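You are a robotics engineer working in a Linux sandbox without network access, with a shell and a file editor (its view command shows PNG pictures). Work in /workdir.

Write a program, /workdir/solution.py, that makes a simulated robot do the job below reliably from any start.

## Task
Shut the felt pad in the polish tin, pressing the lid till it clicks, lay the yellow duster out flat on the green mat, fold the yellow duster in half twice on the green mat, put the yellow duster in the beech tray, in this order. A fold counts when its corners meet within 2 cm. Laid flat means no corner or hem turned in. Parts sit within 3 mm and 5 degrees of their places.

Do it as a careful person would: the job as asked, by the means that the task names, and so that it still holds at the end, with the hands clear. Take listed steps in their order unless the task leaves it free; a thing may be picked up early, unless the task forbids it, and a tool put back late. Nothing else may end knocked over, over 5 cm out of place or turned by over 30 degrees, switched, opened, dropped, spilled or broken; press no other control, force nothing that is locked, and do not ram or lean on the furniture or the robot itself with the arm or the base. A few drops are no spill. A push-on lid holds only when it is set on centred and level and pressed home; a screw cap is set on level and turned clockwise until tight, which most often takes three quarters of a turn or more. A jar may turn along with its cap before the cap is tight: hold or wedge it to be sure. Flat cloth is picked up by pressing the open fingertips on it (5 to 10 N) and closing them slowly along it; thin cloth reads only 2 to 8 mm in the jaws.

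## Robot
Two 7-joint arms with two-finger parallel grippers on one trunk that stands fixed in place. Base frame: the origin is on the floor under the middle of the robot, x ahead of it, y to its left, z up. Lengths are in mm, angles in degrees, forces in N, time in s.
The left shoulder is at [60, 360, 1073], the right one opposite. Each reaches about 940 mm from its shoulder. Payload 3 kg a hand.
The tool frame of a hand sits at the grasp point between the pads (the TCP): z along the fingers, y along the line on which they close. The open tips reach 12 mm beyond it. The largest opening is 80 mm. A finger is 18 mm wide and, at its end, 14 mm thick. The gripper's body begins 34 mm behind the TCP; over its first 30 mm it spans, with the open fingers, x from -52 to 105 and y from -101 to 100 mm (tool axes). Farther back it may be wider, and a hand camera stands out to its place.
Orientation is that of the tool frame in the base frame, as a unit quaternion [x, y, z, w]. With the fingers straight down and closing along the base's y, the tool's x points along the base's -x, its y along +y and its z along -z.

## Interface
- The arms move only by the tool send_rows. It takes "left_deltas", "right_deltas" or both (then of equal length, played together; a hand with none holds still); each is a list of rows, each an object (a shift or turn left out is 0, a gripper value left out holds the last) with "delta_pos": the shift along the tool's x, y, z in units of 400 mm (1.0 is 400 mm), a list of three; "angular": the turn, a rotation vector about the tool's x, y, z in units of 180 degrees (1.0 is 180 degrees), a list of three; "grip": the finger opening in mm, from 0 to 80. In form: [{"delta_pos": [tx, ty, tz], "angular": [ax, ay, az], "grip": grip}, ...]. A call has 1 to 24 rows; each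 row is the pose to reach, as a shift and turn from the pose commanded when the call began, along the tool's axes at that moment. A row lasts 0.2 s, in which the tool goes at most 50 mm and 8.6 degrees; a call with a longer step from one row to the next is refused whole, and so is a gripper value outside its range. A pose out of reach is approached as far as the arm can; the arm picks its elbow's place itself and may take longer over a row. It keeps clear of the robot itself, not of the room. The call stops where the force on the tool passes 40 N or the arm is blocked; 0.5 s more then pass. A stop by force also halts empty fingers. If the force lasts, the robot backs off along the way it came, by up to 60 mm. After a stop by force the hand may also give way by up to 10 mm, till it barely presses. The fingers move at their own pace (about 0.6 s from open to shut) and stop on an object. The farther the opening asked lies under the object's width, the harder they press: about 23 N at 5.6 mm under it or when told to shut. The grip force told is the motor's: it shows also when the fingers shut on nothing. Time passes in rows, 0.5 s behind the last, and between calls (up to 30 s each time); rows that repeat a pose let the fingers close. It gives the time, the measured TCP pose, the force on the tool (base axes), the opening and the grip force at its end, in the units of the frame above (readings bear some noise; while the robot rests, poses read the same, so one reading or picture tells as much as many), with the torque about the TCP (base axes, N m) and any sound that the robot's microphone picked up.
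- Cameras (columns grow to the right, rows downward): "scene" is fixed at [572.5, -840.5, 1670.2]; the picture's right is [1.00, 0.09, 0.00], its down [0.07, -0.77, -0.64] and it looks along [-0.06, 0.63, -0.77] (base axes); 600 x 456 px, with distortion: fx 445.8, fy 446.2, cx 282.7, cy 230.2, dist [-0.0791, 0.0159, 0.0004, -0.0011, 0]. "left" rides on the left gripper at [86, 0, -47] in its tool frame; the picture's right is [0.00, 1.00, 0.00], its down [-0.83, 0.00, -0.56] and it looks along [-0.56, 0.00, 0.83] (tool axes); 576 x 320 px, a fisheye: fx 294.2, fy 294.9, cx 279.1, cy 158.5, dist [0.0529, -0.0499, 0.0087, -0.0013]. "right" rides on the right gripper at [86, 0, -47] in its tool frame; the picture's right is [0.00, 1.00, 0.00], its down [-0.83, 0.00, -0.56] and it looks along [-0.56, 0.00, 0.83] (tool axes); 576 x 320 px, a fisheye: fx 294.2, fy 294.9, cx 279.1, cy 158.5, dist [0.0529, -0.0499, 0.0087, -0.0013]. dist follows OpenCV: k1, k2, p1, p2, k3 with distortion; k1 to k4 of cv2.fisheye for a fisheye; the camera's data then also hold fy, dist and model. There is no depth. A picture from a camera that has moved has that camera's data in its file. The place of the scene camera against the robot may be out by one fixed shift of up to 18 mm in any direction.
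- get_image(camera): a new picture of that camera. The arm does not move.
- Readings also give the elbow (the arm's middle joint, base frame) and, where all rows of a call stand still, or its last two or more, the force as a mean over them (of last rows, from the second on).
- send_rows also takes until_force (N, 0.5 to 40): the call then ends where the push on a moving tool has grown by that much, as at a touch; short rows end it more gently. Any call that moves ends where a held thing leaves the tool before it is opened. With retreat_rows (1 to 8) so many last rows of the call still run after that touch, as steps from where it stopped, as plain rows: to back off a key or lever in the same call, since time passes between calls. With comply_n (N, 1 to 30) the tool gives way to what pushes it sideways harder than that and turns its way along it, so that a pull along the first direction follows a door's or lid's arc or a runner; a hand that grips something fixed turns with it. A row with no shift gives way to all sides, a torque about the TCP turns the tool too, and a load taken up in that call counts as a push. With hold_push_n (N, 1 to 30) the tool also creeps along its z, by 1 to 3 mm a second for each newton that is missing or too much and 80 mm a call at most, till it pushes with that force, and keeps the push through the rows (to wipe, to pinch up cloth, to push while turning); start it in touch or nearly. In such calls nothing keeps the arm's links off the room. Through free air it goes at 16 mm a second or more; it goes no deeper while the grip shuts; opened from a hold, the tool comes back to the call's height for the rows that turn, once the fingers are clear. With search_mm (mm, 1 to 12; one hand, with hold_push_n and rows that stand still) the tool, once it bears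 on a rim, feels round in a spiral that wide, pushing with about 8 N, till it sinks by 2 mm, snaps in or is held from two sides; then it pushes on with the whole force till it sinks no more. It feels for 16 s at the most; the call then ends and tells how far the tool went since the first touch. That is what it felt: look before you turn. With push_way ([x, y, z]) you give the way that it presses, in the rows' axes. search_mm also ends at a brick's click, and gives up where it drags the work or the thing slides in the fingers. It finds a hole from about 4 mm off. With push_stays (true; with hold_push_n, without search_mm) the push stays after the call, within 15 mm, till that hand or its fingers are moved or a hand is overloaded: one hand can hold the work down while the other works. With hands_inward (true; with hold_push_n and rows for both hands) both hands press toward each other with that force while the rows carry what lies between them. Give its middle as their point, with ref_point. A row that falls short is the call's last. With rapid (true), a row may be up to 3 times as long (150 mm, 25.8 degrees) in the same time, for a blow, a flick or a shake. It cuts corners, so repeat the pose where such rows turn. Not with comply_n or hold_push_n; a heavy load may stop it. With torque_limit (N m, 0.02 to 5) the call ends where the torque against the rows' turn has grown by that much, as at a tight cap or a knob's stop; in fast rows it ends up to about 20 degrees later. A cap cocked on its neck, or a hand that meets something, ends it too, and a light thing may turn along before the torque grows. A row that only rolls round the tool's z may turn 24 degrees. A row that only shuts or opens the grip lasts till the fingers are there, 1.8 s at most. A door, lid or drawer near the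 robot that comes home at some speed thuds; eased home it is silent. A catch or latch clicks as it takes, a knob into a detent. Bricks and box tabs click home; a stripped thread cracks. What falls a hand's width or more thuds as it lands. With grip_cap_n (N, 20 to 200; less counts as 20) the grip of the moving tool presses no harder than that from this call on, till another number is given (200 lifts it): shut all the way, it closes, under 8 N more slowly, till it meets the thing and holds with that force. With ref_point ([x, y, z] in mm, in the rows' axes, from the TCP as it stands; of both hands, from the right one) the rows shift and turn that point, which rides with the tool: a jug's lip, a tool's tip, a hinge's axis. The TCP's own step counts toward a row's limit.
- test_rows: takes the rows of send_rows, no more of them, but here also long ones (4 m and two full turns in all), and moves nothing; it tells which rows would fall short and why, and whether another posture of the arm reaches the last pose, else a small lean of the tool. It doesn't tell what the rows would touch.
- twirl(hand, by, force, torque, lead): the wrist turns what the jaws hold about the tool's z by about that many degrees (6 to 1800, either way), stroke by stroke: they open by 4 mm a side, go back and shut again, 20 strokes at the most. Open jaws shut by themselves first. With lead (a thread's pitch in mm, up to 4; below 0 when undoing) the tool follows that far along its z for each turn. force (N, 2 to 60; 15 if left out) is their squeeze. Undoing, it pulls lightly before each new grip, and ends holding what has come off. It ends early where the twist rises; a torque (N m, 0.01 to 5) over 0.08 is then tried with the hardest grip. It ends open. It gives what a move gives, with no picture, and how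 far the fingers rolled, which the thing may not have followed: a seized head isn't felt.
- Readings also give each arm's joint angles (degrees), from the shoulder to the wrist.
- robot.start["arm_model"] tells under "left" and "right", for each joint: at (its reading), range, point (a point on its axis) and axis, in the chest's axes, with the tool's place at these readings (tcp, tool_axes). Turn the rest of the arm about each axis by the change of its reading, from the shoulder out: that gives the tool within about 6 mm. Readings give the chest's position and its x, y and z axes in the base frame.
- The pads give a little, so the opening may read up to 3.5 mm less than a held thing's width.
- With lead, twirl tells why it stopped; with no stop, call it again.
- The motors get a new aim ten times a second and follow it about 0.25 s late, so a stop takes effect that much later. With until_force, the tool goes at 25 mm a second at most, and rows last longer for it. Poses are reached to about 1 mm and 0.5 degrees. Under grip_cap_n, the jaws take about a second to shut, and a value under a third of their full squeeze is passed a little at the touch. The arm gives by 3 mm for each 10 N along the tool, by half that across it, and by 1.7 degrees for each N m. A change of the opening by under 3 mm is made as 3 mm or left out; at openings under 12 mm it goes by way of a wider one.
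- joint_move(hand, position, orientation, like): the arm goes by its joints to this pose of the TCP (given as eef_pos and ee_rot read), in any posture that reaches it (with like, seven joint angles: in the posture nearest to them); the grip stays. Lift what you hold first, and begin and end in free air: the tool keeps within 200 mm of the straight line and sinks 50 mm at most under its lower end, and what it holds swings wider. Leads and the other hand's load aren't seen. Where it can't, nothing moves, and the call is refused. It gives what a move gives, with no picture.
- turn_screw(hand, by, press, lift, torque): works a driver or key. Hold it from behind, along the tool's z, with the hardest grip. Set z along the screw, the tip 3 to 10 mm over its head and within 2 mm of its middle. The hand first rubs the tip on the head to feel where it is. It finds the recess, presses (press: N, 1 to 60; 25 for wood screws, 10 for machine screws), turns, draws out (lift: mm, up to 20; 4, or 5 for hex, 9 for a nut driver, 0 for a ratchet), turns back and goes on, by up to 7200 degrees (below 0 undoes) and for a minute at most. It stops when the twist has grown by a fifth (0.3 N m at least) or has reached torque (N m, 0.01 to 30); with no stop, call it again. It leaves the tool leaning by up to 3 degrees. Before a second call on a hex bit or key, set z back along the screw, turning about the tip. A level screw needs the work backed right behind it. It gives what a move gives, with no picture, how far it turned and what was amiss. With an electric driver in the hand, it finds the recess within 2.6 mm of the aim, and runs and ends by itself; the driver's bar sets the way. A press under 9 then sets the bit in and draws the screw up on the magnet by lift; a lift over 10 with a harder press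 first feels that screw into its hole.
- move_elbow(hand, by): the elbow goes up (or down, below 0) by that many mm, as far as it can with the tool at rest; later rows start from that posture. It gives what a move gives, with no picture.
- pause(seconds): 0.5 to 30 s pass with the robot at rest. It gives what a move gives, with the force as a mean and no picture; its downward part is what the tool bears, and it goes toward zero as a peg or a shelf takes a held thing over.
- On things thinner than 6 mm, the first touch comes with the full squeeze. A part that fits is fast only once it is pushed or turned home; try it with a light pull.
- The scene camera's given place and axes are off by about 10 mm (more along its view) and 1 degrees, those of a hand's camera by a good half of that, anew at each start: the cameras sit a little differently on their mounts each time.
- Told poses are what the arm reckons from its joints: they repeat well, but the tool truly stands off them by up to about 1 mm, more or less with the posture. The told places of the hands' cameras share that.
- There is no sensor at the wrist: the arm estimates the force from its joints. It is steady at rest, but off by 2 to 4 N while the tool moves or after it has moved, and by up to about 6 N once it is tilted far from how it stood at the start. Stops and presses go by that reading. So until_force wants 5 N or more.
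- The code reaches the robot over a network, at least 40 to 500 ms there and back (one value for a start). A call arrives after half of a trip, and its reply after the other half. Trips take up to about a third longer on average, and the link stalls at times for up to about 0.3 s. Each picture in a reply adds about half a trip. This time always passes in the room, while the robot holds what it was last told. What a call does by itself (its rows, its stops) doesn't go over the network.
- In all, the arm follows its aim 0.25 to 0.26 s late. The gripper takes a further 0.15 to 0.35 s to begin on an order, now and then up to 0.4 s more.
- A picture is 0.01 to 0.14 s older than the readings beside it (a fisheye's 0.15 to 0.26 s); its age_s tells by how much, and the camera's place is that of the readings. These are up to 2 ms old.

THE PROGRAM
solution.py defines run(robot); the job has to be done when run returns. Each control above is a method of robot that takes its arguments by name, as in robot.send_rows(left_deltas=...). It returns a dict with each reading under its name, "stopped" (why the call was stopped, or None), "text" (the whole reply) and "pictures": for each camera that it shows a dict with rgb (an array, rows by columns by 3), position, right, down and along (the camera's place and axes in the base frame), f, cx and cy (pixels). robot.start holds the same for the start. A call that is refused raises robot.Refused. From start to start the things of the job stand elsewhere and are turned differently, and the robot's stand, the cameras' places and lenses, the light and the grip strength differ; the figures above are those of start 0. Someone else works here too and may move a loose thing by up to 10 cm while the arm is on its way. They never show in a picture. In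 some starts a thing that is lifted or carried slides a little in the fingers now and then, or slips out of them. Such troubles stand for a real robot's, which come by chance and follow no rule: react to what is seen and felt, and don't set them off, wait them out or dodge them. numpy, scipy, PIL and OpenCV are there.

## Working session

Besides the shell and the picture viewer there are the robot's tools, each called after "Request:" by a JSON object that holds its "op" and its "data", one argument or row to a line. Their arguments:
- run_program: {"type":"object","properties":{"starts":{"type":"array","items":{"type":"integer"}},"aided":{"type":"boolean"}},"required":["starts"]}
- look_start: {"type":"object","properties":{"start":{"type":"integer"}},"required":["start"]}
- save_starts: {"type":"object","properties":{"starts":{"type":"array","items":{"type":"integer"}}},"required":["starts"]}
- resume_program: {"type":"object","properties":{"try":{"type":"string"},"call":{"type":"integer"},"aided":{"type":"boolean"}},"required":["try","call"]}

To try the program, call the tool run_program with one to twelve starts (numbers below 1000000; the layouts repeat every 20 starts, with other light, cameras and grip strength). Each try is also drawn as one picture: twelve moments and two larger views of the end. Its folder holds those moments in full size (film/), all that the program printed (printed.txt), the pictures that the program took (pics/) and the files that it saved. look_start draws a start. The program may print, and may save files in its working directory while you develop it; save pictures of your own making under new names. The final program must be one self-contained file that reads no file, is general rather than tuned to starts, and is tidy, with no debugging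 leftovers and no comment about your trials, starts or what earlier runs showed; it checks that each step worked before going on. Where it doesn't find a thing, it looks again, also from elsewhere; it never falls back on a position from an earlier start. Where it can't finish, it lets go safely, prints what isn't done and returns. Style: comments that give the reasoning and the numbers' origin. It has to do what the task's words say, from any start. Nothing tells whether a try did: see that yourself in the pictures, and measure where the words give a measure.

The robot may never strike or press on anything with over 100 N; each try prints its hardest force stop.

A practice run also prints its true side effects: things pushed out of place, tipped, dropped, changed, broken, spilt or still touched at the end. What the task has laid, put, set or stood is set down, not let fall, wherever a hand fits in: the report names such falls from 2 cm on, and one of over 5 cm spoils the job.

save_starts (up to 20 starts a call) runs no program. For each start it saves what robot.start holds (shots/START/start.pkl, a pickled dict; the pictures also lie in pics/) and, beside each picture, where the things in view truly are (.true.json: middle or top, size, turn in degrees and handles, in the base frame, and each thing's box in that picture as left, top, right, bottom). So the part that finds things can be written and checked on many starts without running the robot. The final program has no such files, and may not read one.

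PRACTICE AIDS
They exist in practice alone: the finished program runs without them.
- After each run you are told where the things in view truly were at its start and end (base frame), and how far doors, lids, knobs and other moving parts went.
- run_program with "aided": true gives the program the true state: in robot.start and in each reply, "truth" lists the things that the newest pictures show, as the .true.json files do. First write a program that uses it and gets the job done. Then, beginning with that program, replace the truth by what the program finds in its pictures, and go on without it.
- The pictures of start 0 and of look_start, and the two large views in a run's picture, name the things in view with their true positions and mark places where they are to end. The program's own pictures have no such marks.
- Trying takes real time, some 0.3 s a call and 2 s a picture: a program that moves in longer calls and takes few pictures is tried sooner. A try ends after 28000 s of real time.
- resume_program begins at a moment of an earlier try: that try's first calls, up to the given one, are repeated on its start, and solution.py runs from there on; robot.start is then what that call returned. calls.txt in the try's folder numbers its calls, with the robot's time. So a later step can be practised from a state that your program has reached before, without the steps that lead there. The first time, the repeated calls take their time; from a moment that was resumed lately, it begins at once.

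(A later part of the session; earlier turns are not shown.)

```bash
cd /workdir; cat fin/c_vision.py; cat dev/shim.py; cat dev/res.py; cat dev/top.py; cat dev/rep.py
```

```text
# ---------------------------------------------------------------- pictures

# Colours are told apart by r = log(R/G) and b = log(B/G), taken relative to the grey bench, which
# neither exposure nor shadow changes much. Typical (r, b): mat (-0.3, -0.2), tray (0.3, -0.3),
# board (0.2, -0.1), duster (0.2, -0.65), inside of the tin (0.35, -0.75), lid and tin (0.8, -0.1).
COLOURS = {
    'grey': lambda r, b: (abs(r) < 0.11) & (abs(b) < 0.12),
    'green': lambda r, b: (r < -0.13) & (b < -0.04),
    'wood': lambda r, b: (r > 0.1) & (r < 0.55) & (r + b > -0.2),
    'yellow': lambda r, b: (r > 0.04) & (b < -0.28) & (r + b < -0.17),
    'amber': lambda r, b: (r > 0.12) & (b < -0.25),
    'pale': lambda r, b: (abs(r) < 0.22) & (abs(b) < 0.28),
    'red': lambda r, b: (r > 0.35) & (b > -0.4),
}
# Edges are located in plain sums of R, G and B, in which blur moves an edge to neither side.
LIGHT, REDNESS, WARMTH, DARK_RED = np.ones(3) / 3, np.array([1, -1, 0.0]), np.array([1, 0, -1.0]), np.array([-1, 0, 0.0])
NO_BLUE = np.array([2 / 3, 0, -1])           # high for both the amber and the black inside the tin, low for steel


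def chroma(rgb):
    logs = np.log(rgb + 4.0)       # the 4 counts keep the grain of dark pixels from swinging the ratios
    return logs[..., 0] - logs[..., 1], logs[..., 2] - logs[..., 1]


def bench_white(rgb):
    """Gains that make the bench grey: it is the commonest bright, nearly neutral colour in a wide view."""
    smooth = cv2.GaussianBlur(np.float32(rgb), (0, 0), 2)
    r, b = chroma(smooth)
    mode = np.zeros(2)
    for radius in (0.22, 0.16, 0.12, 0.08, 0.06):
        weight = (np.hypot(r - mode[0], b - mode[1]) < radius) * smooth[..., 1] ** 2 + 1e-9
        mode = np.array([np.average(r, weights=weight), np.average(b, weights=weight)])
    return np.float32([np.exp(-mode[0]), 1, np.exp(-mode[1])])


class Picture:
    """A picture from a hand's fisheye camera, read at points of the base frame."""

    def __init__(self, shot, white, mount):
        self.shot = shot
        self.rgb = cv2.GaussianBlur(np.float32(shot['rgb']), (0, 0), 0.8) * white
        self.remount(mount)

    def remount(self, mount):
        """mount: how the camera truly sits against its told place, as a shift and a turn in its own axes."""
        told = np.array([self.shot['right'], self.shot['down'], self.shot['along']], float)
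        self.origin = np.array(self.shot['position'], float) + mount[:3] @ told
        self.axes = Rotation.from_rotvec(mount[3:], degrees=True).as_matrix() @ told

    def sight(self, points):
        """The points in the camera's own axes."""
        return (points - self.origin) @ self.axes.T

    def colour(self, points):
        """R, G, B at the points; NaN where they are out of the picture."""
        shot, q = self.shot, self.sight(points)
        off = np.hypot(q[..., 0], q[..., 1]) + 1e-9
        angle = np.arctan2(off, q[..., 2])
        scale = angle * (1 + sum(k * angle ** (2 * i + 2) for i, k in enumerate(shot['dist']))) / off
        column = np.where(angle < 1.15, shot['f'] * scale * q[..., 0] + shot['cx'], -9)   # the lens model's range
        row = shot['fy'] * scale * q[..., 1] + shot['cy']
        shape = (-1, column.shape[-1])
        values = cv2.remap(self.rgb, np.float32(column).reshape(shape), np.float32(row).reshape(shape),
                           cv2.INTER_LINEAR, borderMode=cv2.BORDER_CONSTANT, borderValue=(np.nan,) * 3)
        return values.reshape(q.shape)

    def in_plain_view(self, points):
        """Whether all points are in the picture and above the open fingers, which begin 17 degrees under its axis."""
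        q = self.sight(points)
        behind_finger = (q[:, 1] > 0.29 * q[:, 2]) & (abs(q[:, 0]) > 0.25 * q[:, 2])
        return not (behind_finger.any() or np.isnan(self.colour(points)).any())

    def shows(self, name, points):
        return COLOURS[name](*chroma(self.colour(points)))

    def blobs(self, name, centre, reach, z, cell=2.0):
        """Outlines (level points) of the patches of a colour on the plane z around a place, largest first."""
        grid = plane(centre, reach, z, cell)
        mask = cv2.morphologyEx(np.uint8(self.shows(name, grid)), cv2.MORPH_OPEN, np.ones((3, 3), np.uint8))
        contours = cv2.findContours(mask, cv2.RETR_EXTERNAL, cv2.CHAIN_APPROX_NONE)[0]
        return [grid[c[:, 0, 1], c[:, 0, 0]] * [1, 1, 0] for c in sorted(contours, key=cv2.contourArea, reverse=True)]

    def edges(self, channel, points, normals, reach):
        """Where, along each normal, the channel falls most steeply, and how steeply (0 where unseen)."""
        pixel = np.median(np.linalg.norm(points - self.origin, axis=1)) / self.shot['f']
        steps = np.arange(-reach - 3 * pixel, reach + 3 * pixel, pixel / 3)
        profile = self.colour(points[:, None] + steps[:, None] * normals[:, None]) @ channel
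        fall = np.nan_to_num(-gaussian_filter1d(profile, 2.5, axis=1, order=1, mode='nearest')) * 3
        peak = np.argmax(fall[:, 9:-9], axis=1) + 9
        before, top, after = (fall[np.arange(len(points)), peak + k] for k in (-1, 0, 1))
        shift = np.clip((after - before) / (2 * np.maximum(2 * top - before - after, 1e-6)), -1, 1)
        return steps[peak] + shift * pixel / 3, top

    def silhouette(self, points, normals, low, high):
        """An upright wall shows its foot on the side that faces the camera, and its top on the other."""
        facing = np.sum((self.origin - points) * normals, axis=1) > 0
        return points + np.where(facing, low, high)[:, None] * Z


def plane(centre, reach, z, cell):
    steps = np.arange(-reach, reach + cell / 2, cell)
    x, y = np.meshgrid(centre[0] + steps, centre[1] + steps)
    return np.stack([x, y, np.full_like(x, z)], axis=-1)


def area(outline):
    return cv2.contourArea(np.float32(outline[:, :2]))


def robust_fit(design, offsets, scale):
    """Least squares that gives up on the points that lie well over `scale` off. Also marks those that fit."""
    fit = np.zeros(design.shape[1])
    for widen in (8, 4, 2, 1, 1, 1):
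        weight = 1 / (1 + ((offsets - design @ fit) / (scale * widen)) ** 2)
        fit = np.linalg.lstsq(design * weight[:, None], offsets * weight, rcond=1e-3)[0]
    return fit, abs(offsets - design @ fit) < 2 * scale


# ---------------------------------------------------------------- finding the things

def find_mat(pictures, centre, reach):
    """Rough extent of the mat: the bounds of the large green patches. Things on it only cut into its sides."""
    patches = [o for p in pictures for o in p.blobs('green', centre, reach, BENCH, 4.0)[:1] if area(o) > 200 ** 2]
    if not patches:
        return None
    points = np.vstack(patches)
    low, high = np.percentile(points, 2, axis=0), np.percentile(points, 98, axis=0)
    return Box((low + high) / 2, 0, *MAT)


def calibrate(pictures, mat):
    """Fit both cameras' mounts and the mat's place so that all pictures agree on where the mat's sides are.

    The told camera places are out by some 6 mm and 0.6 degrees, several times what the lid and the hems
    allow. Turning the hand between pictures separates a camera's shift from the mat's; changing its height
    separates shift from tilt. Returns the mounts, the mat and the typical miss in pixels."""
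    guess = np.concatenate([np.zeros(12), mat.centre[:2]])
    for reach in (24, 5):
        points, normals = mat.rim()
        seen = []
        for hand, picture in pictures:
            offset, steep = picture.edges(DARK_RED, points + BENCH * Z, normals, reach)
            found = points + BENCH * Z + offset[:, None] * normals
            keep = (steep > 3) & picture.shows('green', found - 7 * normals) & picture.shows('grey', found + 7 * normals)
            seen.append((HANDS.index(hand), picture, picture.sight(found[keep]), normals[keep], points[keep] - mat.centre))

        def misses(trial):
            parts = [0.2 * trial[:12] / np.tile([6, 6, 6, 0.6, 0.6, 0.6], 2)]     # a weak pull to the told places
            for index, picture, rays, outward, rim in seen:
                picture.remount(trial[6 * index:6 * index + 6])
                rays = rays @ picture.axes
                rays = rays * ((BENCH - picture.origin[2]) / rays[:, 2:])
                miss = np.sum((picture.origin + rays - flat(trial[12:]) - rim) * outward, axis=1)
                parts.append(miss * picture.shot['f'] / np.linalg.norm(rays, axis=1))
            return np.concatenate(parts)

        for scale in (4.0, 0.5):
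            guess = least_squares(misses, guess, loss='cauchy', f_scale=scale).x
        left = abs(misses(guess)[12:])
        mat = Box(guess[12:], 0, *MAT)
    return dict(zip(HANDS, guess[:12].reshape(2, 6))), mat, np.median(left) if len(left) > 300 else np.inf


def find_bench_edge(pictures, mat):
    """x of the bench's near edge: the drop in brightness beyond the grey strip in front of the mat."""
    points = mat.centre + BENCH * Z - (mat.long / 2 + 28) * X + np.linspace(-200, 200, 80)[:, None] * Y
    found = []
    for picture in pictures:
        offset, steep = picture.edges(LIGHT, points, np.tile(-X, (len(points), 1)), 18)
        edge = points - offset[:, None] * X
        found += list(edge[(steep > 4) & picture.shows('grey', edge + 7 * X), 0])
    return float(np.median(found)) if len(found) > 20 else None


def find_tray(picture, near, reach=350):
    for outline in picture.blobs('wood', near, reach, BENCH + TRAY_HIGH / 2):
        box = Box.around(outline)
        if max(abs(box.long - TRAY_SIDE), abs(box.wide - TRAY_SIDE)) > 30:
            continue
        for search in (14, 5):
            box = Box(box.centre, box.angle, TRAY_SIDE, TRAY_SIDE)
            points, normals = box.rim(40)
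            offset, steep = picture.edges(WARMTH, picture.silhouette(points, normals, BENCH, BENCH + TRAY_HIGH), normals, search)
            lever = np.cross(points - box.centre, normals)[:, 2] * np.radians(1)
            keep = steep > 2
            fit, good = robust_fit(np.c_[normals[:, :2], lever, np.ones(len(lever))][keep], offset[keep], 1.2)
            box = Box(box.centre + flat(fit), box.angle + fit[2], TRAY_SIDE, TRAY_SIDE)
        if good.sum() > 70:
            return box
    return None


def find_board(picture, near):
    """The rectangle that covers most wood and least bench or mat. What the duster hides counts for nothing."""
    def best(centre, reach, cell, angles):
        fits = []
        for angle in angles:
            grid = plane(np.zeros(3), reach, 0, cell) @ [heading(angle), heading(angle + 90), Z] + centre + (BENCH + BOARD_HIGH) * Z
            r, b = chroma(picture.colour(grid))
            wood, bare = COLOURS['wood'](r, b), COLOURS['grey'](r, b) | COLOURS['green'](r, b)
            size = int(BOARD[0] / cell), int(BOARD[1] / cell)
            wood, bare = (cv2.blur(np.float32(mask), size, borderType=cv2.BORDER_CONSTANT) for mask in (wood, bare))
            peak = np.unravel_index(np.argmax(wood - bare), wood.shape)
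            fits.append((wood[peak], bare[peak], Box(grid[peak], angle, *BOARD)))
        return max(fits, key=lambda fit: fit[0] - fit[1])

    board = best(near, 400, 170 / 35, range(-40, 41, 4))[2]
    wood, bare, board = best(board.centre, 205, 170 / 85, board.angle + np.arange(-4, 4.1, 0.5))
    # Glare makes up to a sixth of the polished top look bare. The tray is of wood too, but lies beyond the mat.
    sound = wood > 0.25 and bare < 0.2 and board.centre[1] > near[1] - 200
    return board if sound and picture.in_plain_view(board.corners() + (BENCH + BOARD_HIGH) * Z) else None


def find_duster(picture, near, high):
    """Outline of the duster, taken to lie so high above the bench, or None."""
    patches = picture.blobs('yellow', near, 400, BENCH + high, 1.5)
    return patches[0] if patches and area(patches[0]) > 110 ** 2 else None


def corners_of(outline):
    """The points that lie farthest along the box's diagonals: near right, far right, far left, near left."""
    box = Box.around(outline)
    return np.array([outline[np.argmax(outline @ (a * box.along + b * box.across))]
                     for a, b in ((-1, -1), (1, -1), (1, 1), (-1, 1))])


def blunt_corners(outline):
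    """Which corners are turned in. 8 mm from its tip a right angle is 16 mm wide, and blur adds up to 7 mm."""
    corners = corners_of(outline)
    ways = [unit(corner - corners.mean(axis=0)) for corner in corners]
    return [index for index, (corner, way) in enumerate(zip(corners, ways))
            if np.ptp(outline[(corner - outline) @ way < 8] @ left_of(way)) > 27]


class Ring(NamedTuple):
    """An outline of a round thing: an upright wall from `foot` to `top` above the bench, across which `channel` falls."""
    radius: float
    foot: float
    top: float
    channel: np.ndarray
    near_only: bool = False        # only the side toward the camera shows it


class Round(NamedTuple):
    """A round thing shows a disc of its colour that stands out by `contrast` in a sum of the logs of R, G and B."""
    radius: float
    high: float
    colour: str
    logs: tuple
    contrast: float
    rings: list


TIN_WALL = [Ring(TIN_RADIUS, 0, 0, REDNESS, True), Ring(TIN_RADIUS, TIN_RED, TIN_RED, -REDNESS, True)]
TIN_RINGS = TIN_WALL + [Ring(TIN_MOUTH, TIN_HIGH, TIN_HIGH, NO_BLUE)]
ROUND = {
    'pad': Round(PAD_RADIUS, PAD_HIGH, 'pale', (0.5, 0.5, 0), 0.06, [Ring(PAD_RADIUS, PAD_HIGH, PAD_HIGH, LIGHT)]),
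    'lid': Round(LID_RADIUS, LID_HIGH, 'red', (1, -2, 1), 0.3, [Ring(LID_RADIUS, 0, LID_HIGH, REDNESS)]),
    'empty tin': Round(TIN_MOUTH, TIN_HIGH, 'amber', (0, 1, -1), 0.2, TIN_RINGS),
    'filled tin': Round(PAD_RADIUS, TIN_HIGH - 2, 'pale', (0.5, 0.5, 0), 0.06, TIN_RINGS),
    'shut tin': Round(LID_RADIUS, SHUT_HIGH, 'red', (1, -2, 1), 0.3,
                      [Ring(LID_RADIUS, SHUT_HIGH - LID_HIGH, SHUT_HIGH, REDNESS)]),
}


def discs(picture, thing, near, reach):
    """Places where a disc of the thing's size stands out on most sides, the clearest first."""
    grid = plane(near, reach, BENCH + thing.high, 2.0)
    value = cv2.GaussianBlur(np.log(picture.colour(grid) + 4) @ thing.logs, (0, 0), 0.8)

    def around(radius):
        shifts = np.int_(np.round(radius / 2 * heading(np.arange(0.0, 360, 30))[:, :2]))
        return np.array([np.roll(value, shift, (1, 0)) for shift in shifts])

    # The weakest third of the directions is left out: the thing's own wall shows there.
    contrast = np.sort(np.nan_to_num(around(thing.radius - 5) - around(thing.radius + 5)), axis=0)[4:].mean(axis=0) \
        * (np.sort(np.nan_to_num(value - around(thing.radius + 5)), axis=0)[4] > thing.contrast)
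    peaks = (contrast > thing.contrast) & (contrast == cv2.dilate(contrast, np.ones((21, 21), np.uint8)))
    peaks &= cv2.blur(np.float32(picture.shows(thing.colour, grid)), (9, 9)) > 0.6
    return [flat(p) for p in grid[peaks][np.argsort(-contrast[peaks])]]


def fit_rings(picture, centre, rings):
    """Centre of a round thing from its outlines, and the share of their points that agree with it."""
    normals = heading(np.arange(0.0, 360, 5))
    pixel = length(picture.origin - centre - BENCH * Z) / picture.shot['f']
    for search in (8.0, 4.0, 2.0):
        toward = flat(picture.origin - centre)
        facing = normals @ toward > max(TIN_RADIUS + 8, 0.35 * length(toward))     # from straight above, no wall shows
        design, offsets, total = [], [], 0
        for ring in rings:
            if ring.near_only and not facing.any():
                continue
            chosen = normals[facing] if ring.near_only else normals
            points = picture.silhouette(centre + ring.radius * chosen, chosen, BENCH + ring.foot, BENCH + ring.top)
            offset, steep = picture.edges(ring.channel, points, chosen, search)
            keep = steep > max(1.5, 0.25 * np.percentile(steep, 75))
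            design.append(chosen[keep, :2])
            offsets.append(offset[keep])
            total += len(chosen)
        if not total:
            return centre, 0.0
        fit, good = robust_fit(np.vstack(design), np.concatenate(offsets), 0.3 * pixel + search / 5)
        centre = centre + flat(fit)
    return centre, good.sum() / total


def find_round(picture, name, near, reach):
    """Centre of the pad, the lid or the tin, or None. Discs propose places; the outlines decide."""
    fits = [fit_rings(picture, place, ROUND[name].rings) for place in discs(picture, ROUND[name], near, reach)[:12]]
    centre, share = max(fits, key=lambda fit: fit[1], default=(None, 0))
    return centre if share > 0.62 else None      # a like thing of another height agrees in three fifths of the points at most



# ---- development shim: records pictures, truth and calls
import pickle, builtins, sys, traceback
_LOG = open('log.txt', 'w')
def log(*a): builtins.print(*a, file=_LOG, flush=True)
np.set_printoptions(precision=1, suppress=True, linewidth=170)
def _where():
    fs = [f for f in traceback.extract_stack()[:-2] if f.filename.endswith('solution.py') or 'solution' in f.filename]
    return [f.name for f in fs if f.name not in ('run', '_run', 'shot', 'look', 'play', 'move', 'feel', 'grip', 'lift', 'call', '<module>', 'attempt', 'persist', 'view', 'search', 'step', 'finder', '<lambda>', '<listcomp>', '<dictcomp>', '<genexpr>', '_move', '_play', '_survey')]
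class Spy:
    def __init__(s, r): s.r, s.start, s.Refused, s.n, s.k, s.truth = r, r.start, r.Refused, 0, 0, {}; s.note(r.start)
    def note(s, out):
        for t in out.get('truth') or []: s.truth[t['name'] + ('T' if 'top' in t else '')] = t
    def __getattr__(s, name):
        def call(**kw):
            out = getattr(s.r, name)(**kw); s.k += 1; s.note(out); w = _where()
            if name == 'get_image':
                s.n += 1; tag = '-'.join(w[-2:]) or 'x'
                pickle.dump((out['pictures'][kw['camera']], out.get('truth')), open(f'p{s.n:02d}_{tag}.pkl', 'wb'))
                d = s.truth.get('yellow duster')
                try: pickle.dump({k: (('Box', v.__dict__) if isinstance(v, Box) else v) for k, v in JOB.__dict__.items() if k in ('white', 'mount', 'mat', 'edge', 'tray', 'lane', 'duster', 'places')}, open(f's{s.n:02d}.pk', 'wb'))
                except Exception as e: log('nostate', e)
                log(f'#{s.k} PIC p{s.n:02d}_{tag}', kw['camera'], d and (np.int_(d['own_corners']).tolist(), d['lies_open'], d['top_z']))
            elif name == 'send_rows':
                hs = [h for h in HANDS if h + '_deltas' in kw]
                log(f"#{s.k} t={out['time']} {'/'.join(w[-2:])} n={len(kw[hs[0] + '_deltas'])}", {k: v for k, v in kw.items() if 'deltas' not in k} or '',
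                    *[f"{h[0]} {out[h + '_eef_pos']} F{np.int_(np.round(out[h + '_contact_force'])).tolist()} o{out[h + '_opening']}" + (f" q{np.int_(out[h + '_joint angles']).tolist()}" if {'hook', 'fold_twice', 'put_in_tray'} & set(w[-2:]) else '') for h in hs],
                    out['stopped'] or '', out.get('heard') or '', [l[:150] for l in out['text'].split('\n') if 'reach' in l or 'short' in l] or '')
            elif name == 'joint_move': log(f"#{s.k} joint_move", kw['hand'], np.int_(out[kw['hand'] + '_joint angles']).tolist())
            return out
        return call
_init = Job.__init__
def _keep(self, robot):
    global JOB
    JOB = self; _init(self, robot)
Job.__init__ = _keep
_run = run
def run(robot):
    global SPY
    SPY = Spy(robot); _run(SPY)
"""python dev/res.py RUN START N 'code' : build a solution that resumes with the state saved at picture N"""
import sys,pickle,os,numpy as np
run,s,n,code=sys.argv[1:5]
st=pickle.load(open(f'/workdir/runs/{run}_start{s}/s{int(n):02d}.pk','rb'))
os.system('cd /workdir; sh dev/mk.sh fin/a_head.py fin/b_robot.py fin/c_vision.py fin/d_job.py dev/shim.py dev/var.py')
open('/workdir/solution.py','a').write(f'\nSTATE = pickle.loads({pickle.dumps(st)!r})\ndef TASK(job):\n    {code}\n')
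"""python dev/top.py RUN s:n ... : top views of pictures around the duster with true corners and the edge"""
exec(open('/workdir/dev/ld.py').read())
ims=[]; run=sys.argv[1]
for a in sys.argv[2:]:
    s,n=map(int,a.split(':')); pic,tr=picn(run,s,n); st=state(run,s,n); d=tr['yellow duster']; c=np.array(d['own_corners']); m=np.array(d['centre'])
    g=plane(m,200,BENCH+4,1.0); im=np.nan_to_num(pic.colour(g)); im=np.ascontiguousarray((im*(190/np.percentile(im,85))).clip(0,255))
    px=lambda p:(int(p[0]-m[0]+200),int(p[1]-m[1]+200))
    for i,p in enumerate(c): cv2.circle(im,px(p),2,((255,0,0),(0,0,255),(255,0,255),(0,0,0))[i],-1)
    cv2.line(im,px([st['edge'],m[1]-200]),px([st['edge'],m[1]+200]),(255,255,255),1)
    im=np.ascontiguousarray(im[::-1]); cv2.putText(im,a,(5,15),0,.5,(255,0,0),1); ims.append(im)
sheet(ims,4)
"""python dev/rep.py RUN : short report on each try of a run from the shim's log"""
import sys,glob,re,os,numpy as np
run=sys.argv[1]
for d in sorted(glob.glob(f'/workdir/runs/{run}_start*'),key=lambda d:int(d.split('start')[-1])):
    L=open(d+'/log.txt').read().split('\n') if os.path.exists(d+'/log.txt') else []
    out=[]
    for l in L:
        m=re.match(r'#(\d+) PIC (p\d+)_(\S+) \w+ \((\[\[.*\]\]), ([\d.]+), ([\d.]+)\)',l)
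        if m and 'see_duster' in m.group(3):
            c=np.array(eval(m.group(4)),float)[:,:2]; t=m.group(3).split('-')[0]; o=float(m.group(5))
            D=lambda i,j:np.linalg.norm(c[i]-c[j])
            if t in('lay_flat','smooth','fold_once') and o>.62: out.append(f'{m.group(2)}flat[{min(D(i,(i+1)%4) for i in range(4)):.0f},{D(0,2):.0f},{D(1,3):.0f},{o}]')
            elif t in('fold_once','fold_twice','bring_to_edge','turn_duster','take_hems') and o>.42: out.append(f'{m.group(2)}h[{min(D(0,1),D(0,3)):.0f},{min(D(2,3),D(2,1)):.0f}]')
            elif t in('see_packet','fold_twice','put_in_tray','bring_to_edge','turn_duster','take_hems'): out.append(f'{m.group(2)}Q{max(D(i,j) for i in range(4) for j in range(i)):.0f}')
        if '/hook' in l and 'grip_cap_n' in l: out.append('hook'+str(re.findall(r' o([\d.]+)',l)).replace("'",''))
        if 'short by' in l and 'survey' not in l and sum('SHORT' in o for o in out)<4: out.append('SHORT'+l.split()[0]+l.split()[2])
    pr=open(d+'/printed.txt').read().strip().replace('\n',' | ')
    print(d.split('start')[-1].ljust(4),' '.join(out),'\n     ',re.sub(r'Not done: ([^,.]*).*',r'[\1]',pr)[:400])
```

```bash
cd /workdir; for d in runs/04[0-9]_start* runs/05*_start*; do l=$(grep -a "lay_flat/pinch\|pinch/press" $d/log.txt 2>/dev/null | grep -a -m1 "lay_flat/pinch"); [ -n "$l" ] && echo "$(basename $d) $(echo $l | grep -o ' o[0-9.]*' | tr '\n' ' ') $(grep -a -m1 'smooth-see_duster' $d/log.txt | grep -o '\]\], [0-9.]*')"; done | awk '{print}' | column -c 200
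```

```text
bash: column: command not found
```

```bash
cd /workdir; grep -a -n "lay_flat\|pinch\|spread\|smooth" runs/053_start266/log.txt | head -24 | cut -c1-260; cat dev/ld.py
```

```text
119:#153 t=249.9 lay_flat/fetch_duster n=4  l [498.8, 47.1, 757.8] F[-2, 1, 0] o80.0   
122:#156 t=256.2 lay_flat/fetch_duster n=2  l [538.5, -156.1, 812.3] F[-1, 0, 1] o80.0   
123:#157 t=257.4 lay_flat/fetch_duster n=1  l [539.2, -157.5, 816.1] F[-1, 0, 0] o80.0   
140:#177 t=301.2 pinch/land n=11  l [403.0, 16.7, 786.6] F[0, 1, -1] o38.2 r [396.0, -224.3, 785.1] F[0, -2, -2] o37.6   
141:#178 t=302.9 pinch/land n=4  l [403.7, 16.8, 756.5] F[1, 2, 1] o38.2 r [395.1, -224.1, 756.3] F[-1, 1, 0] o37.6   
142:#179 t=309.5 pinch/press n=4 {'hold_push_n': 7} l [404.5, 15.8, 755.4] F[-1, 3, 9] o2.5 r [395.8, -223.4, 755.6] F[-1, -2, 8] o3.2   
143:#180 t=310.8 lay_flat/pinch n=2  l [404.3, 15.8, 755.6] F[2, 2, 4] o2.5 r [394.9, -223.7, 756.0] F[0, 0, 3] o3.2   
144:#181 t=314.7 lay_flat n=14  l [652.3, -15.4, 787.8] F[-1, 1, -2] o2.5 r [651.8, -256.4, 789.7] F[-2, -1, -1] o3.0   
145:#182 t=317.8 lay_flat n=11  l [648.0, -16.9, 763.0] F[1, 0, -1] o2.5 r [646.4, -257.1, 763.0] F[-2, -1, -2] o2.9   
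146:#183 t=321.1 spread/press n=8 {'hold_push_n': 6} l [649.5, -16.8, 755.2] F[1, 2, 6] o45.8 r [646.8, -256.7, 755.3] F[0, -1, 1] o46.4   
147:#184 t=322.5 lay_flat/spread n=2  l [648.6, -15.9, 801.3] F[-1, 2, 0] o45.9 r [646.8, -256.7, 803.7] F[-1, 2, 1] o46.4   
148:#185 t=323.7 lay_flat/spread n=1  l [649.7, -17.3, 805.0] F[-1, 3, 0] o45.9 r [647.0, -257.1, 805.2] F[0, -1, -1] o46.4   
153:#191 PIC p38_smooth-see_duster right ([[455, -105, 741], [666, 12, 741], [663, -291, 741], [538, -251, 741]], 0.47, 767.0)
154:#192 t=338.2 smooth/land n=12  l [646.2, -15.0, 784.4] F[-2, 2, -1] o0.0 r [626.1, -273.7, 784.5] F[-2, -1, -1] o0.0   
155:#193 t=339.8 smooth/land n=3  l [646.5, -14.6, 756.1] F[-3, 0, -2] o0.0 r [626.3, -274.6, 756.0] F[-2, -1, 1] o0.0   
156:#194 t=345.5 smooth/press n=24 {'hold_push_n': 5} l [662.6, -12.7, 754.5] F[-1, 0, 6] o0.0 r [545.6, -265.3, 755.6] F[2, 4, 4] o0.0   
159:#197 t=358.2 lay_flat/smooth n=2  l [692.7, -2.4, 810.0] F[0, 1, -1] o0.0 r [384.7, -250.5, 811.4] F[-1, -2, -2] o0.0   
160:#198 t=359.5 lay_flat/smooth n=1  l [693.4, -2.4, 814.3] F[0, 0, -1] o0.0 r [384.4, -251.7, 812.2] F[0, 0, -1] o0.0   
165:#204 PIC p39_smooth-see_duster right ([[443, -16, 741], [718, -8, 741], [543, -248, 741], [418, -156, 741]], 0.49, 772.0)
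166:#205 t=372.8 smooth/land n=11  l [473.8, -30.6, 869.0] F[0, 1, -3] o0.0 r [612.1, -113.8, 864.5] F[-1, 0, -1] o0.0   ['left hand out of reach, approached as far as the arm can: row 9 (row 9: the arm would meet the other arm; short by 5.0 mm and 0.0 degrees
167:#206 t=374.8 smooth/land n=5  l [473.0, -34.6, 784.5] F[-1, 1, 1] o0.0 r [611.6, -114.0, 785.4] F[0, 0, 0] o0.0   
168:#207 t=376.5 smooth/land n=4  l [472.5, -34.6, 754.7] F[1, 1, 0] o0.0 r [612.6, -113.7, 755.1] F[-2, 0, -1] o0.0   
169:#208 t=382.2 smooth/press n=24 {'hold_push_n': 5} l [442.8, -11.6, 753.9] F[1, 1, 3] o0.0 r [640.7, -191.0, 753.4] F[-1, 1, 4] o0.0   
171:#210 t=389.5 lay_flat/smooth n=2  l [411.2, 12.6, 811.5] F[-1, 0, -1] o0.0 r [665.9, -267.5, 810.3] F[-2, 0, -1] o0.0   
import sys, pickle, glob, numpy as np, cv2, time
exec(open('/workdir/fin/a_head.py').read()); exec(open('/workdir/fin/c_vision.py').read())
np.set_printoptions(precision=1,suppress=True,linewidth=170)
def load(run,s,tag,k=-1):
    fs=sorted(glob.glob(f'/workdir/runs/{run}_start{s}/p[0-9]*_{tag}.pkl'))
    if not fs: return None,None
    p,tr=pickle.load(open(fs[k],'rb'))
    return p,{t['name']+('T' if 'top' in t else ''):t for t in (tr or [])}
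def loadn(run,s,n):
    f=glob.glob(f'/workdir/runs/{run}_start{s}/p{n:02d}_*.pkl')[0]
    p,tr=pickle.load(open(f,'rb'))
    return p,{t['name']+('T' if 'top' in t else ''):t for t in (tr or [])}
def state(run,s,n): return pickle.load(open(f'/workdir/runs/{run}_start{s}/s{n:02d}.pk','rb'))
def picn(run,s,n):
    p,tr=loadn(run,s,n); st=state(run,s,n); k=[l for l in open(f'/workdir/runs/{run}_start{s}/log.txt') if f'PIC p{n:02d}_' in l][0].split()[3]
    return Picture(p,st['white'].get(k,bench_white(p['rgb'])),st['mount'][k]),tr
def sheet(ims,cols,scale=1):
    from PIL import Image
    ims=[cv2.resize(np.uint8(np.nan_to_num(i).clip(0,255)),None,fx=scale,fy=scale,interpolation=cv2.INTER_AREA) for i in ims]
    ims+= [np.zeros_like(ims[0])]*(-len(ims)%cols)
    Image.fromarray(np.vstack([np.hstack(ims[i:i+cols]) for i in range(0,len(ims),cols)])).save('/workdir/viz/a.png')
```

```bash
cd /workdir; for d in runs/04[0-9]_start* runs/05*_start*; do l=$(grep -a -m1 "lay_flat/pinch" $d/log.txt 2>/dev/null); [ -n "$l" ] && echo -n "$(basename $d | sed s/_start/:/) $(echo $l | grep -o ' o[0-9.]*' | tr -d '\n')  $(grep -a -m1 'smooth-see_duster' $d/log.txt | grep -o '\]\], [0-9.]*' | cut -c5-) | "; done; echo; python dev/top.py 053 266:36 266:37 266:38 260:37
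```

```text
041:120  o2.6 o2.9  0.95 | 041:121  o3.1 o2.5  0.88 | 041:122  o3.1 o2.7  0.87 | 041:124  o2.2 o2.2  0.86 | 041:125  o2.4 o2.4   | 041:128  o2.8 o2.4  0.9 | 041:129  o2.3 o2.0  0.87 | 041:130  o2.5 o2.3  0.87 | 041:133  o2.7 o2.3  0.83 | 041:135  o2.8 o2.6  0.94 | 041:136  o2.4 o2.4  0.87 | 041:138  o2.4 o2.4  0.91 | 042:140  o2.3 o2.3  0.87 | 042:142  o2.6 o2.8  0.92 | 042:143  o2.5 o2.5  0.88 | 042:145  o2.4 o2.1  0.88 | 042:146  o2.8 o7.0  0.94 | 042:147  o2.4 o2.4  0.93 | 042:151  o2.3 o2.3  0.91 | 042:152  o2.2 o2.2  0.91 | 042:153  o2.5 o2.7  0.95 | 042:154  o2.5 o2.1  0.92 | 042:157  o2.6 o2.4  0.9 | 042:159  o2.5 o1.4  0.95 | 043:200  o2.7 o2.3  0.87 | 043:201  o2.6 o2.3  0.94 | 043:202  o2.4 o2.4  0.9 | 043:203  o2.8 o2.5  0.91 | 043:204  o2.8 o2.4  0.92 | 043:205  o2.6 o2.3  0.93 | 043:206  o2.7 o2.2  0.96 | 043:207  o2.6 o2.6  0.91 | 043:208  o2.7 o2.1  0.94 | 043:209  o2.8 o2.8  0.92 | 043:210  o3.3 o2.7  0.97 | 043:211  o3.0 o2.2  0.86 | 044:212  o3.0 o2.3  0.94 | 044:213  o2.2 o2.2  0.86 | 044:214  o2.6 o2.3  0.91 | 044:215  o2.5 o2.2  0.94 | 044:216  o2.5 o2.3  0.94 | 044:217  o2.6 o2.3  0.92 | 044:218  o2.7 o2.7  0.91 | 044:219  o2.9 o2.6  0.96 | 044:221  o2.6 o2.6  0.93 | 044:223  o2.6 o1.8  0.94 | 044:224  o2.9 o2.4  0.9 | 044:230  o2.4 o2.4  0.88 | 051:240  o2.5 o2.2  0.84 | 051:241  o2.3 o2.3  0.81 | 051:243  o2.8 o2.4  0.78 | 051:245  o2.6 o2.8  0.75 | 051:248  o2.7 o2.3  0.76 | 051:250  o2.7 o2.7  0.8 | 051:252  o2.6 o2.1  0.77 | 051:253  o2.9 o2.6  0.79 | 051:255  o2.6 o2.6  0.76 | 051:256  o3.0 o2.3  0.79 | 051:258  o2.3 o2.3  0.76 | 051:259  o2.5 o3.6  0.8 | 052:213  o2.2 o2.2  0.91 | 052:223  o2.4 o2.0  0.95 | 052:240  o2.5 o2.5  0.96 | 052:243  o2.6 o2.0  0.94 | 052:245  o2.6 o2.8  0.89 | 052:252  o2.3 o2.6  0.83 | 052:255  o3.0 o2.6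  0.88 | 052:258  o2.7 o2.3  0.91 | 053:260  o2.7 o2.7  0.9 | 053:262  o2.4 o2.4  0.89 | 053:264  o2.6 o2.6  0.88 | 053:266  o2.5 o3.2  0.47 | 053:267  o2.7 o2.3  0.9 | 053:269  o2.7 o2.7  0.89 | 053:270  o2.1 o2.1  0.87 | 053:271  o2.7 o2.7  0.9 | 053:272  o2.9 o2.5  0.92 | 053:274  o2.4 o1.8  0.89 | 053:275  o2.6 o2.7  0.95 | 053:277  o2.8 o2.5  0.89 | 
```

View /workdir/viz/a.png

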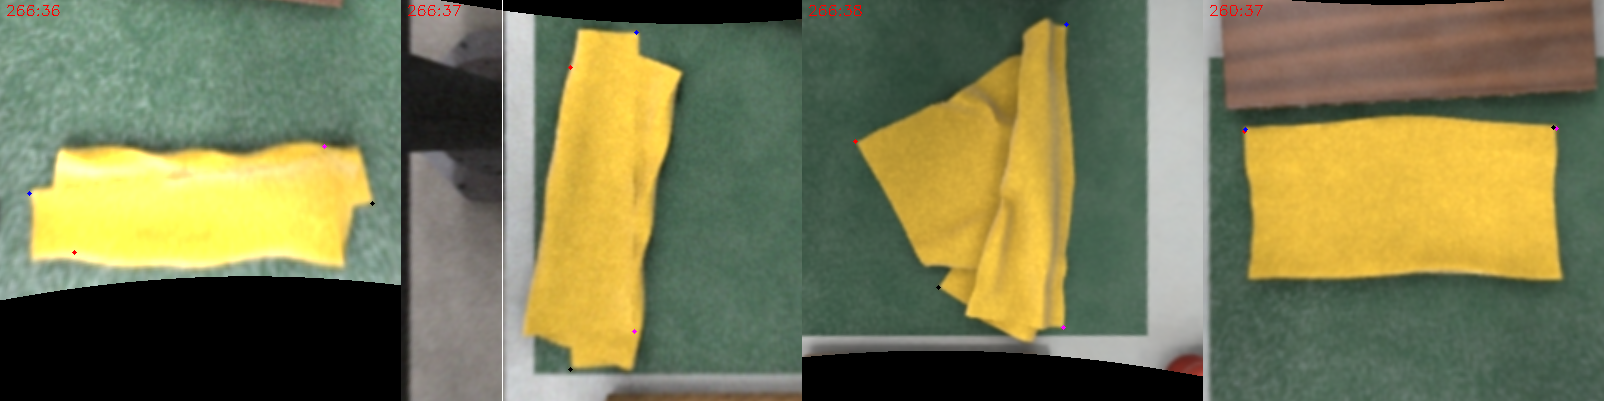

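```bash
cd /workdir; for s in 275 260 271; do echo == $s; grep -a "hook\|put_in_tray" runs/053_start$s/log.txt | tail -22 | sed 's/ q\[[^]]*\]//g' | cut -c1-220; done
```

```text
== 275
#240 PIC p41_take_hems-hook right ([[339, 21, 856], [339, 21, 863], [543, 31, 742], [542, 29, 741]], 0.36, 863.0)
#266 t=474.2 put_in_tray/slide_tray n=10  r [455.8, -327.0, 785.4] F[2, 0, 0] o25.8   
#267 t=476.2 put_in_tray/slide_tray n=6 {'until_force': 10} r [454.0, -327.4, 763.1] F[1, -1, 1] o25.8   
#268 t=477.6 put_in_tray/slide_tray n=1 {'grip_cap_n': 40} r [454.0, -326.9, 763.3] F[0, 0, 1] o6.0   
#269 t=480.2 put_in_tray/slide_tray n=9  r [500.1, -161.7, 763.6] F[-1, -3, 3] o6.0   
#285 t=507.0 hook/fly n=6  l [418.1, 151.1, 1000.4] F[1, -1, 2] o79.7   
#287 t=511.1 hook/fly n=6  r [418.7, -252.6, 999.7] F[0, -1, -1] o79.6   
#289 t=517.2 hook/fly n=4  l [373.7, 42.4, 959.6] F[1, 1, 1] o79.7   
#291 t=520.2 hook/fly n=4  r [374.2, -143.4, 959.6] F[-1, -2, -1] o79.6   
#293 t=522.8 take_hems/hook n=4  l [320.8, 4.9, 832.6] F[2, 0, 3] o67.8 r [320.2, -103.4, 833.9] F[-1, -3, 1] o67.7   
#294 t=525.0 take_hems/hook n=7  l [247.0, 6.2, 749.6] F[1, 0, 4] o67.8 r [247.5, -103.7, 751.0] F[-1, -1, 0] o67.7   
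#295 t=526.0 take_hems/hook n=1  l [247.3, 5.7, 750.7] F[1, -1, 2] o67.8 r [246.4, -104.2, 751.1] F[-2, 0, -1] o67.7   
#296 t=528.2 take_hems/hook n=7  l [272.6, 5.7, 751.1] F[-1, -2, 2] o67.8 r [273.0, -102.7, 750.6] F[-1, -1, 0] o67.7   
#297 t=531.0 take_hems/hook n=10  l [285.2, 5.3, 773.7] F[-1, 0, -1] o67.8 r [285.2, -104.7, 773.6] F[-2, -3, -1] o67.7   
#298 t=535.2 take_hems/hook n=14 {'grip_cap_n': 40} l [255.0, 5.1, 763.6] F[3, -2, 7] o5.1 r [254.5, -103.5, 763.5] F[0, -1, 2] o13.6   
#299 t=536.2 take_hems/hook n=1 {'grip_cap_n': 40} l [254.9, 5.1, 763.6] F[3, -2, 7] o5.1 r [254.5, -103.5, 763.5] F[-1, -1, 2] o13.6   
#300 t=539.7 take_hems/hook n=13  l [341.1, 5.7, 849.6] F[0, 0, 2] o4.9 r [340.1, -103.9, 851.8] F[-1, -1, -1] o13.4   
#301 t=544.9 put_in_tray n=22  l [596.1, -229.3, 948.0] F[-1, 2, 2] o4.8 r [595.8, -335.3, 950.5] F[0, -1, -1] o12.4   
#302 t=550.5 put_in_tray n=24  l [453.5, -230.6, 771.3] F[0, 0, 4] o4.9 r [453.0, -338.5, 770.3] F[1, 0, 1] o12.6   
#303 t=552.7 put_in_tray n=7  l [444.8, -229.0, 818.9] F[2, -2, 3] o33.8 r [445.4, -336.9, 820.0] F[0, -1, 0] o33.7   
#304 t=555.7 put_in_tray n=7  l [540.5, -190.4, 901.1] F[1, 0, 0] o33.8 r [540.5, -298.6, 899.7] F[0, -3, -2] o33.7   
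#308 PIC p47_put_in_tray-see_duster right ([[456, -282, 747], [462, -293, 749], [535, -264, 788], [418, -177, 747]], 0.26, 797.0)
== 260
#235 PIC p40_take_hems-hook right ([[389, 74, 855], [388, 75, 860], [594, 83, 743], [591, 83, 741]], 0.36, 860.0)
#261 t=459.2 put_in_tray/slide_tray n=10  r [437.9, -282.0, 784.6] F[0, -1, 1] o25.4   
#262 t=461.2 put_in_tray/slide_tray n=6 {'until_force': 10} r [438.7, -280.8, 763.0] F[2, -1, 1] o25.4   
#263 t=462.8 put_in_tray/slide_tray n=1 {'grip_cap_n': 40} r [438.7, -280.7, 763.2] F[2, -1, 2] o5.9   
#264 t=465.6 put_in_tray/slide_tray n=10  r [500.0, -105.0, 763.1] F[0, -2, 1] o5.9   
#280 t=490.9 hook/fly n=6  l [467.5, 205.7, 999.1] F[0, -1, 1] o80.0   
#282 t=494.6 hook/fly n=5  r [468.0, -200.3, 999.6] F[1, -1, 0] o79.5   
#284 t=497.5 hook/fly n=4  l [422.1, 96.0, 960.0] F[2, 0, 0] o80.0   
#286 t=500.1 hook/fly n=4  r [423.0, -89.3, 959.7] F[1, -1, 0] o79.5   
#288 t=503.5 take_hems/hook n=4  l [370.7, 58.5, 831.9] F[1, -1, 2] o68.0 r [370.4, -50.9, 833.6] F[1, -2, 2] o67.5   
#289 t=505.7 take_hems/hook n=7  l [297.1, 58.5, 750.9] F[1, -2, 2] o68.0 r [296.4, -52.0, 750.7] F[0, -2, 2] o67.5   
#290 t=506.7 take_hems/hook n=1  l [297.3, 58.6, 751.0] F[1, -2, 2] o68.0 r [296.9, -50.5, 750.9] F[0, -3, 1] o67.5   
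#291 t=508.9 take_hems/hook n=7  l [322.7, 58.0, 750.7] F[0, 0, 2] o68.0 r [322.8, -51.3, 750.8] F[-1, -2, 1] o67.7   
#292 t=511.8 take_hems/hook n=10  l [334.4, 58.2, 773.3] F[-1, -2, 1] o68.0 r [334.3, -51.0, 773.1] F[-1, -2, -1] o67.5   
#293 t=515.9 take_hems/hook n=14 {'grip_cap_n': 40} l [304.7, 57.8, 763.6] F[3, 0, 3] o5.6 r [305.0, -50.5, 763.4] F[1, -2, 3] o13.3   
#294 t=516.9 take_hems/hook n=1 {'grip_cap_n': 40} l [304.7, 57.8, 763.6] F[3, 0, 3] o5.6 r [305.0, -50.5, 763.4] F[1, -2, 3] o13.3   
#295 t=520.3 take_hems/hook n=13  l [390.3, 58.9, 851.8] F[0, 0, -1] o5.4 r [390.0, -51.2, 851.0] F[-2, -1, 0] o13.1   
#296 t=525.3 put_in_tray n=21  l [594.9, -170.6, 948.4] F[0, 0, 0] o5.4 r [594.9, -278.1, 950.6] F[0, -1, 1] o13.1   
#297 t=530.9 put_in_tray n=24  l [453.0, -170.8, 771.1] F[0, -1, 3] o5.4 r [452.2, -278.8, 771.2] F[1, -1, 2] o13.1   
#298 t=533.1 put_in_tray n=7  l [443.7, -170.3, 819.5] F[0, 0, -1] o33.4 r [444.4, -278.8, 819.3] F[0, 0, 0] o34.2   
#299 t=535.3 put_in_tray n=7  l [539.3, -131.4, 900.4] F[-1, -1, -1] o33.4 r [539.9, -238.2, 900.6] F[0, -1, 0] o34.2   
#303 PIC p46_put_in_tray-see_duster right ([[418, -289, 751], [413, -287, 750], [414, -289, 749], [417, -288, 747]], 0.27, 771.0)
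== 271
#225 PIC p38_take_hems-hook left ([[388, 83, 855], [388, 84, 860], [593, 96, 742], [591, 89, 741]], 0.36, 860.0)
#227 PIC p39_take_hems-hook right ([[388, 83, 855], [388, 84, 860], [593, 96, 742], [591, 89, 741]], 0.36, 860.0)
#253 t=397.5 put_in_tray/slide_tray n=10  r [448.2, -276.4, 785.6] F[-2, 2, 1] o25.8   
#254 t=399.4 put_in_tray/slide_tray n=6 {'until_force': 10} r [447.5, -275.4, 762.4] F[-2, 0, 2] o25.8   
#255 t=400.6 put_in_tray/slide_tray n=1 {'grip_cap_n': 40} r [447.5, -275.2, 762.6] F[-2, 0, 2] o6.1   
#256 t=403.4 put_in_tray/slide_tray n=10  r [500.0, -95.5, 762.5] F[0, 0, 1] o6.1   
#272 t=426.8 hook/fly n=6  l [467.9, 217.8, 999.8] F[2, -2, 1] o80.2   
#274 t=430.1 hook/fly n=5  r [468.7, -189.3, 999.8] F[-1, 0, 0] o80.2   
#276 t=433.8 hook/fly n=4  l [423.0, 107.4, 960.2] F[5, -2, -2] o80.2   
#278 t=436.1 hook/fly n=4  r [423.1, -76.9, 960.1] F[-1, 0, 1] o80.2   
#280 t=438.5 take_hems/hook n=4  l [371.5, 68.4, 832.7] F[4, -2, 1] o68.0 r [371.4, -39.4, 833.0] F[-2, 2, 3] o68.0   
#281 t=440.6 take_hems/hook n=7  l [297.0, 70.1, 750.3] F[2, -3, -2] o68.0 r [296.4, -39.9, 750.8] F[-1, 2, 1] o68.0   
#282 t=442.6 take_hems/hook n=7  l [322.4, 69.8, 751.3] F[2, -3, 0] o68.0 r [322.5, -39.2, 750.3] F[-3, 2, 3] o68.0   
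#283 t=445.3 take_hems/hook n=10  l [335.0, 69.6, 773.2] F[2, -4, -2] o68.0 r [335.3, -39.8, 773.8] F[-1, 1, 0] o68.0   
#284 t=448.8 take_hems/hook n=14 {'grip_cap_n': 40} l [304.7, 69.6, 764.1] F[6, -2, 2] o4.6 r [305.2, -39.3, 763.0] F[-1, 1, 4] o4.6   
#285 t=449.7 take_hems/hook n=1 {'grip_cap_n': 40} l [304.7, 69.6, 764.1] F[5, -3, 2] o4.6 r [305.3, -39.3, 763.1] F[-1, 1, 4] o4.6   
#286 t=452.9 take_hems/hook n=13  l [390.1, 69.6, 850.5] F[2, -2, 0] o4.6 r [389.6, -40.0, 851.4] F[-3, 2, 0] o4.6   
#287 t=457.8 put_in_tray n=21  l [596.6, -160.4, 949.9] F[2, -3, 1] o4.6 r [595.2, -268.3, 951.5] F[-4, 2, 0] o4.6   
#288 t=463.3 put_in_tray n=24  l [453.8, -160.4, 770.8] F[5, -3, 0] o4.6 r [454.2, -269.5, 770.5] F[-1, 3, 2] o4.6   
#289 t=465.4 put_in_tray n=7  l [446.2, -161.0, 819.8] F[2, -3, -2] o33.4 r [446.0, -268.1, 819.6] F[-1, 0, 0] o34.6   
#290 t=467.4 put_in_tray n=7  l [540.8, -121.7, 899.7] F[3, -2, -1] o33.4 r [540.9, -228.6, 899.9] F[-2, -1, -1] o34.6   
#294 PIC p45_put_in_tray-see_duster right ([[430, -284, 761], [425, -281, 760], [424, -279, 757], [435, -261, 747]], 0.26, 769.0)
```

```bash
cd /workdir; ls runs/053_start275 | head -80; ls runs/053_start275/film
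```

```text
calls.txt
film
film.png
log.txt
p01_survey.pkl
p02_survey.pkl
p03_survey.pkl
p04_survey.pkl
p05_survey.pkl
p06_survey.pkl
p07_survey.pkl
p08_survey.pkl
p09_survey.pkl
p10_survey.pkl
p11_survey.pkl
p12_survey.pkl
p13_put_pad_in_tin-see_tray.pkl
p14_put_pad_in_tin-seek.pkl
p15_put_pad_in_tin-seek.pkl
p16_put_pad_in_tin-seek.pkl
p17_approach-close_look.pkl
p18_approach-close_look.pkl
p19_put_pad_in_tin-try_pad.pkl
p20_try_pad-close_look.pkl
p21_approach-close_look.pkl
p22_approach-close_look.pkl
p23_try_lid-close_look.pkl
p24_make_room-see_board.pkl
p25_make_room-see_tray.pkl
p26_slide_tray-see_tray.pkl
p27_slide_tray-see_tray.pkl
p28_fetch_duster-see_board.pkl
p29_fetch_duster-see_duster.pkl
p30_fetch_duster-see_duster.pkl
p31_push_board-see_board.pkl
p32_fetch_duster-see_duster.pkl
p33_smooth-see_duster.pkl
p34_smooth-see_duster.pkl
p35_smooth-see_duster.pkl
p36_fold_once-see_duster.pkl
p37_fold_once-see_duster.pkl
p38_turn_duster-see_duster.pkl
p39_take_hems-see_duster.pkl
p40_take_hems-hook.pkl
p41_take_hems-hook.pkl
p42_fold_twice-see_duster.pkl
p43_turn_duster-see_duster.pkl
p44_slide_tray-see_tray.pkl
p45_slide_tray-see_tray.pkl
p46_take_hems-see_duster.pkl
p47_put_in_tray-see_duster.pkl
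p48_slide_tray-see_tray.pkl
p49_slide_tray-see_tray.pkl
pics
printed.txt
s01.pk
s02.pk
s03.pk
s04.pk
s05.pk
s06.pk
s07.pk
s08.pk
s09.pk
s10.pk
s11.pk
s12.pk
s13.pk
s14.pk
s15.pk
s16.pk
s17.pk
s18.pk
s19.pk
s20.pk
s21.pk
s22.pk
s23.pk
s24.pk
s25.pk
00_0s.png
01_27s.png
02_54s.png
03_91s.png
04_114s.png
05_146s.png
06_182s.png
07_229s.png
08_290s.png
09_406s.png
10_500s.png
11_589s.png
```

```bash
cd /workdir; cat dev/var.py dev/mk.sh dev/ed.py; sed -n 296,301p runs/053_start275/calls.txt | cut -c1-200; python dev/res.py 053 275 46 "A=job.arms
    for h in HANDS: job.look(h)
    log(A.state['text'])
    A.grip(['right'], 22); A.grip(['right'], 0); log(A.state['right_grasp_force'])
    job.look('right')
    A.grip(['right'], 0, 200); log(A.state['right_grasp_force'])
    job.look('right')"
```

```text
def _resumed(robot):
    global SPY
    SPY = Spy(robot); job = Job(SPY)
    for k, v in STATE.items(): setattr(job, k, Box(v[1]['centre'], v[1]['angle'], v[1]['long'], v[1]['wide']) if isinstance(v, tuple) else v)
    TASK(job)
run = _resumed
#!/bin/bash
cd /workdir; cat "$@" > solution.py; python3 -m py_compile solution.py
def sub(f,a,b,n=1):
    s=open(f).read(); assert s.count(a)>=1,(f,a); assert n==0 or s.count(a)==n,(a,s.count(a)); open(f,'w').write(s.replace(a,b))
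A_='/workdir/fin/a_head.py'; B='/workdir/fin/b_robot.py'; V='/workdir/fin/c_vision.py'; J='/workdir/fin/d_job.py'
296 528.2 s send_rows
297 531.0 s send_rows
298 535.2 s send_rows
299 536.2 s send_rows
300 539.7 s send_rows
301 544.9 s send_rows
```

Request:
{"op": "resume_program", "data": {
  "try": "053_start275",
  "call": 299,
  "aided": true
}}

```text
start 275: the program ran to its end; ended at 548 s after 11 calls; force stops 0; side effects: pk cloth is still touched; picture: runs/054_start275/film.png
truly, at the start (base frame, mm): polish tin middle [742.0, -420.0, 760.0], turned 54.0 degrees; felt pad middle [679.0, -532.0, 749.0], turned -67.0 degrees; red tin lid middle [745.0, -297.0, 748.0], turned -9.0 degrees; yellow duster middle [474.0, 195.0, 761.0], its own corners [[357.0, 127.0, 761.0], [303.0, 185.0, 761.0], [591.0, 265.0, 748.0], [645.0, 203.0, 760.0]], 37% lying open; green mat top [488.0, -100.0, 740.0], turned -90.0 degrees; beech tray top [456.0, -313.0, 746.0], turned -101.0 degrees; polished walnut board middle [459.0, 125.0, 750.0], turned -84.0 degrees; raised ash panel middle [513.0, 385.0, 808.0], turned -90.0 degrees
truly, at the end (base frame, mm): polish tin middle [744.0, -420.0, 760.0], turned 55.0 degrees; red tin lid middle [744.0, -420.0, 778.0], turned -8.0 degrees; yellow duster middle [304.0, -44.0, 749.0], its own corners [[253.0, -112.0, 780.0], [250.0, -109.0, 781.0], [244.0, -111.0, 770.0], [248.0, -105.0, 767.0]], 23% lying open; green mat top [488.0, -100.0, 740.0], turned -90.0 degrees; beech tray top [502.0, -276.0, 746.0], turned -90.0 degrees; polished walnut board middle [462.0, 140.0, 750.0], turned -87.0 degrees; beech tray middle [502.0, -276.0, 753.0], turned -90.0 degrees; oak end rail middle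 [368.0, 360.0, 750.0], turned -91.0 degrees; oak double grooved rail middle [368.0, 430.0, 750.0], turned -88.0 degrees
```

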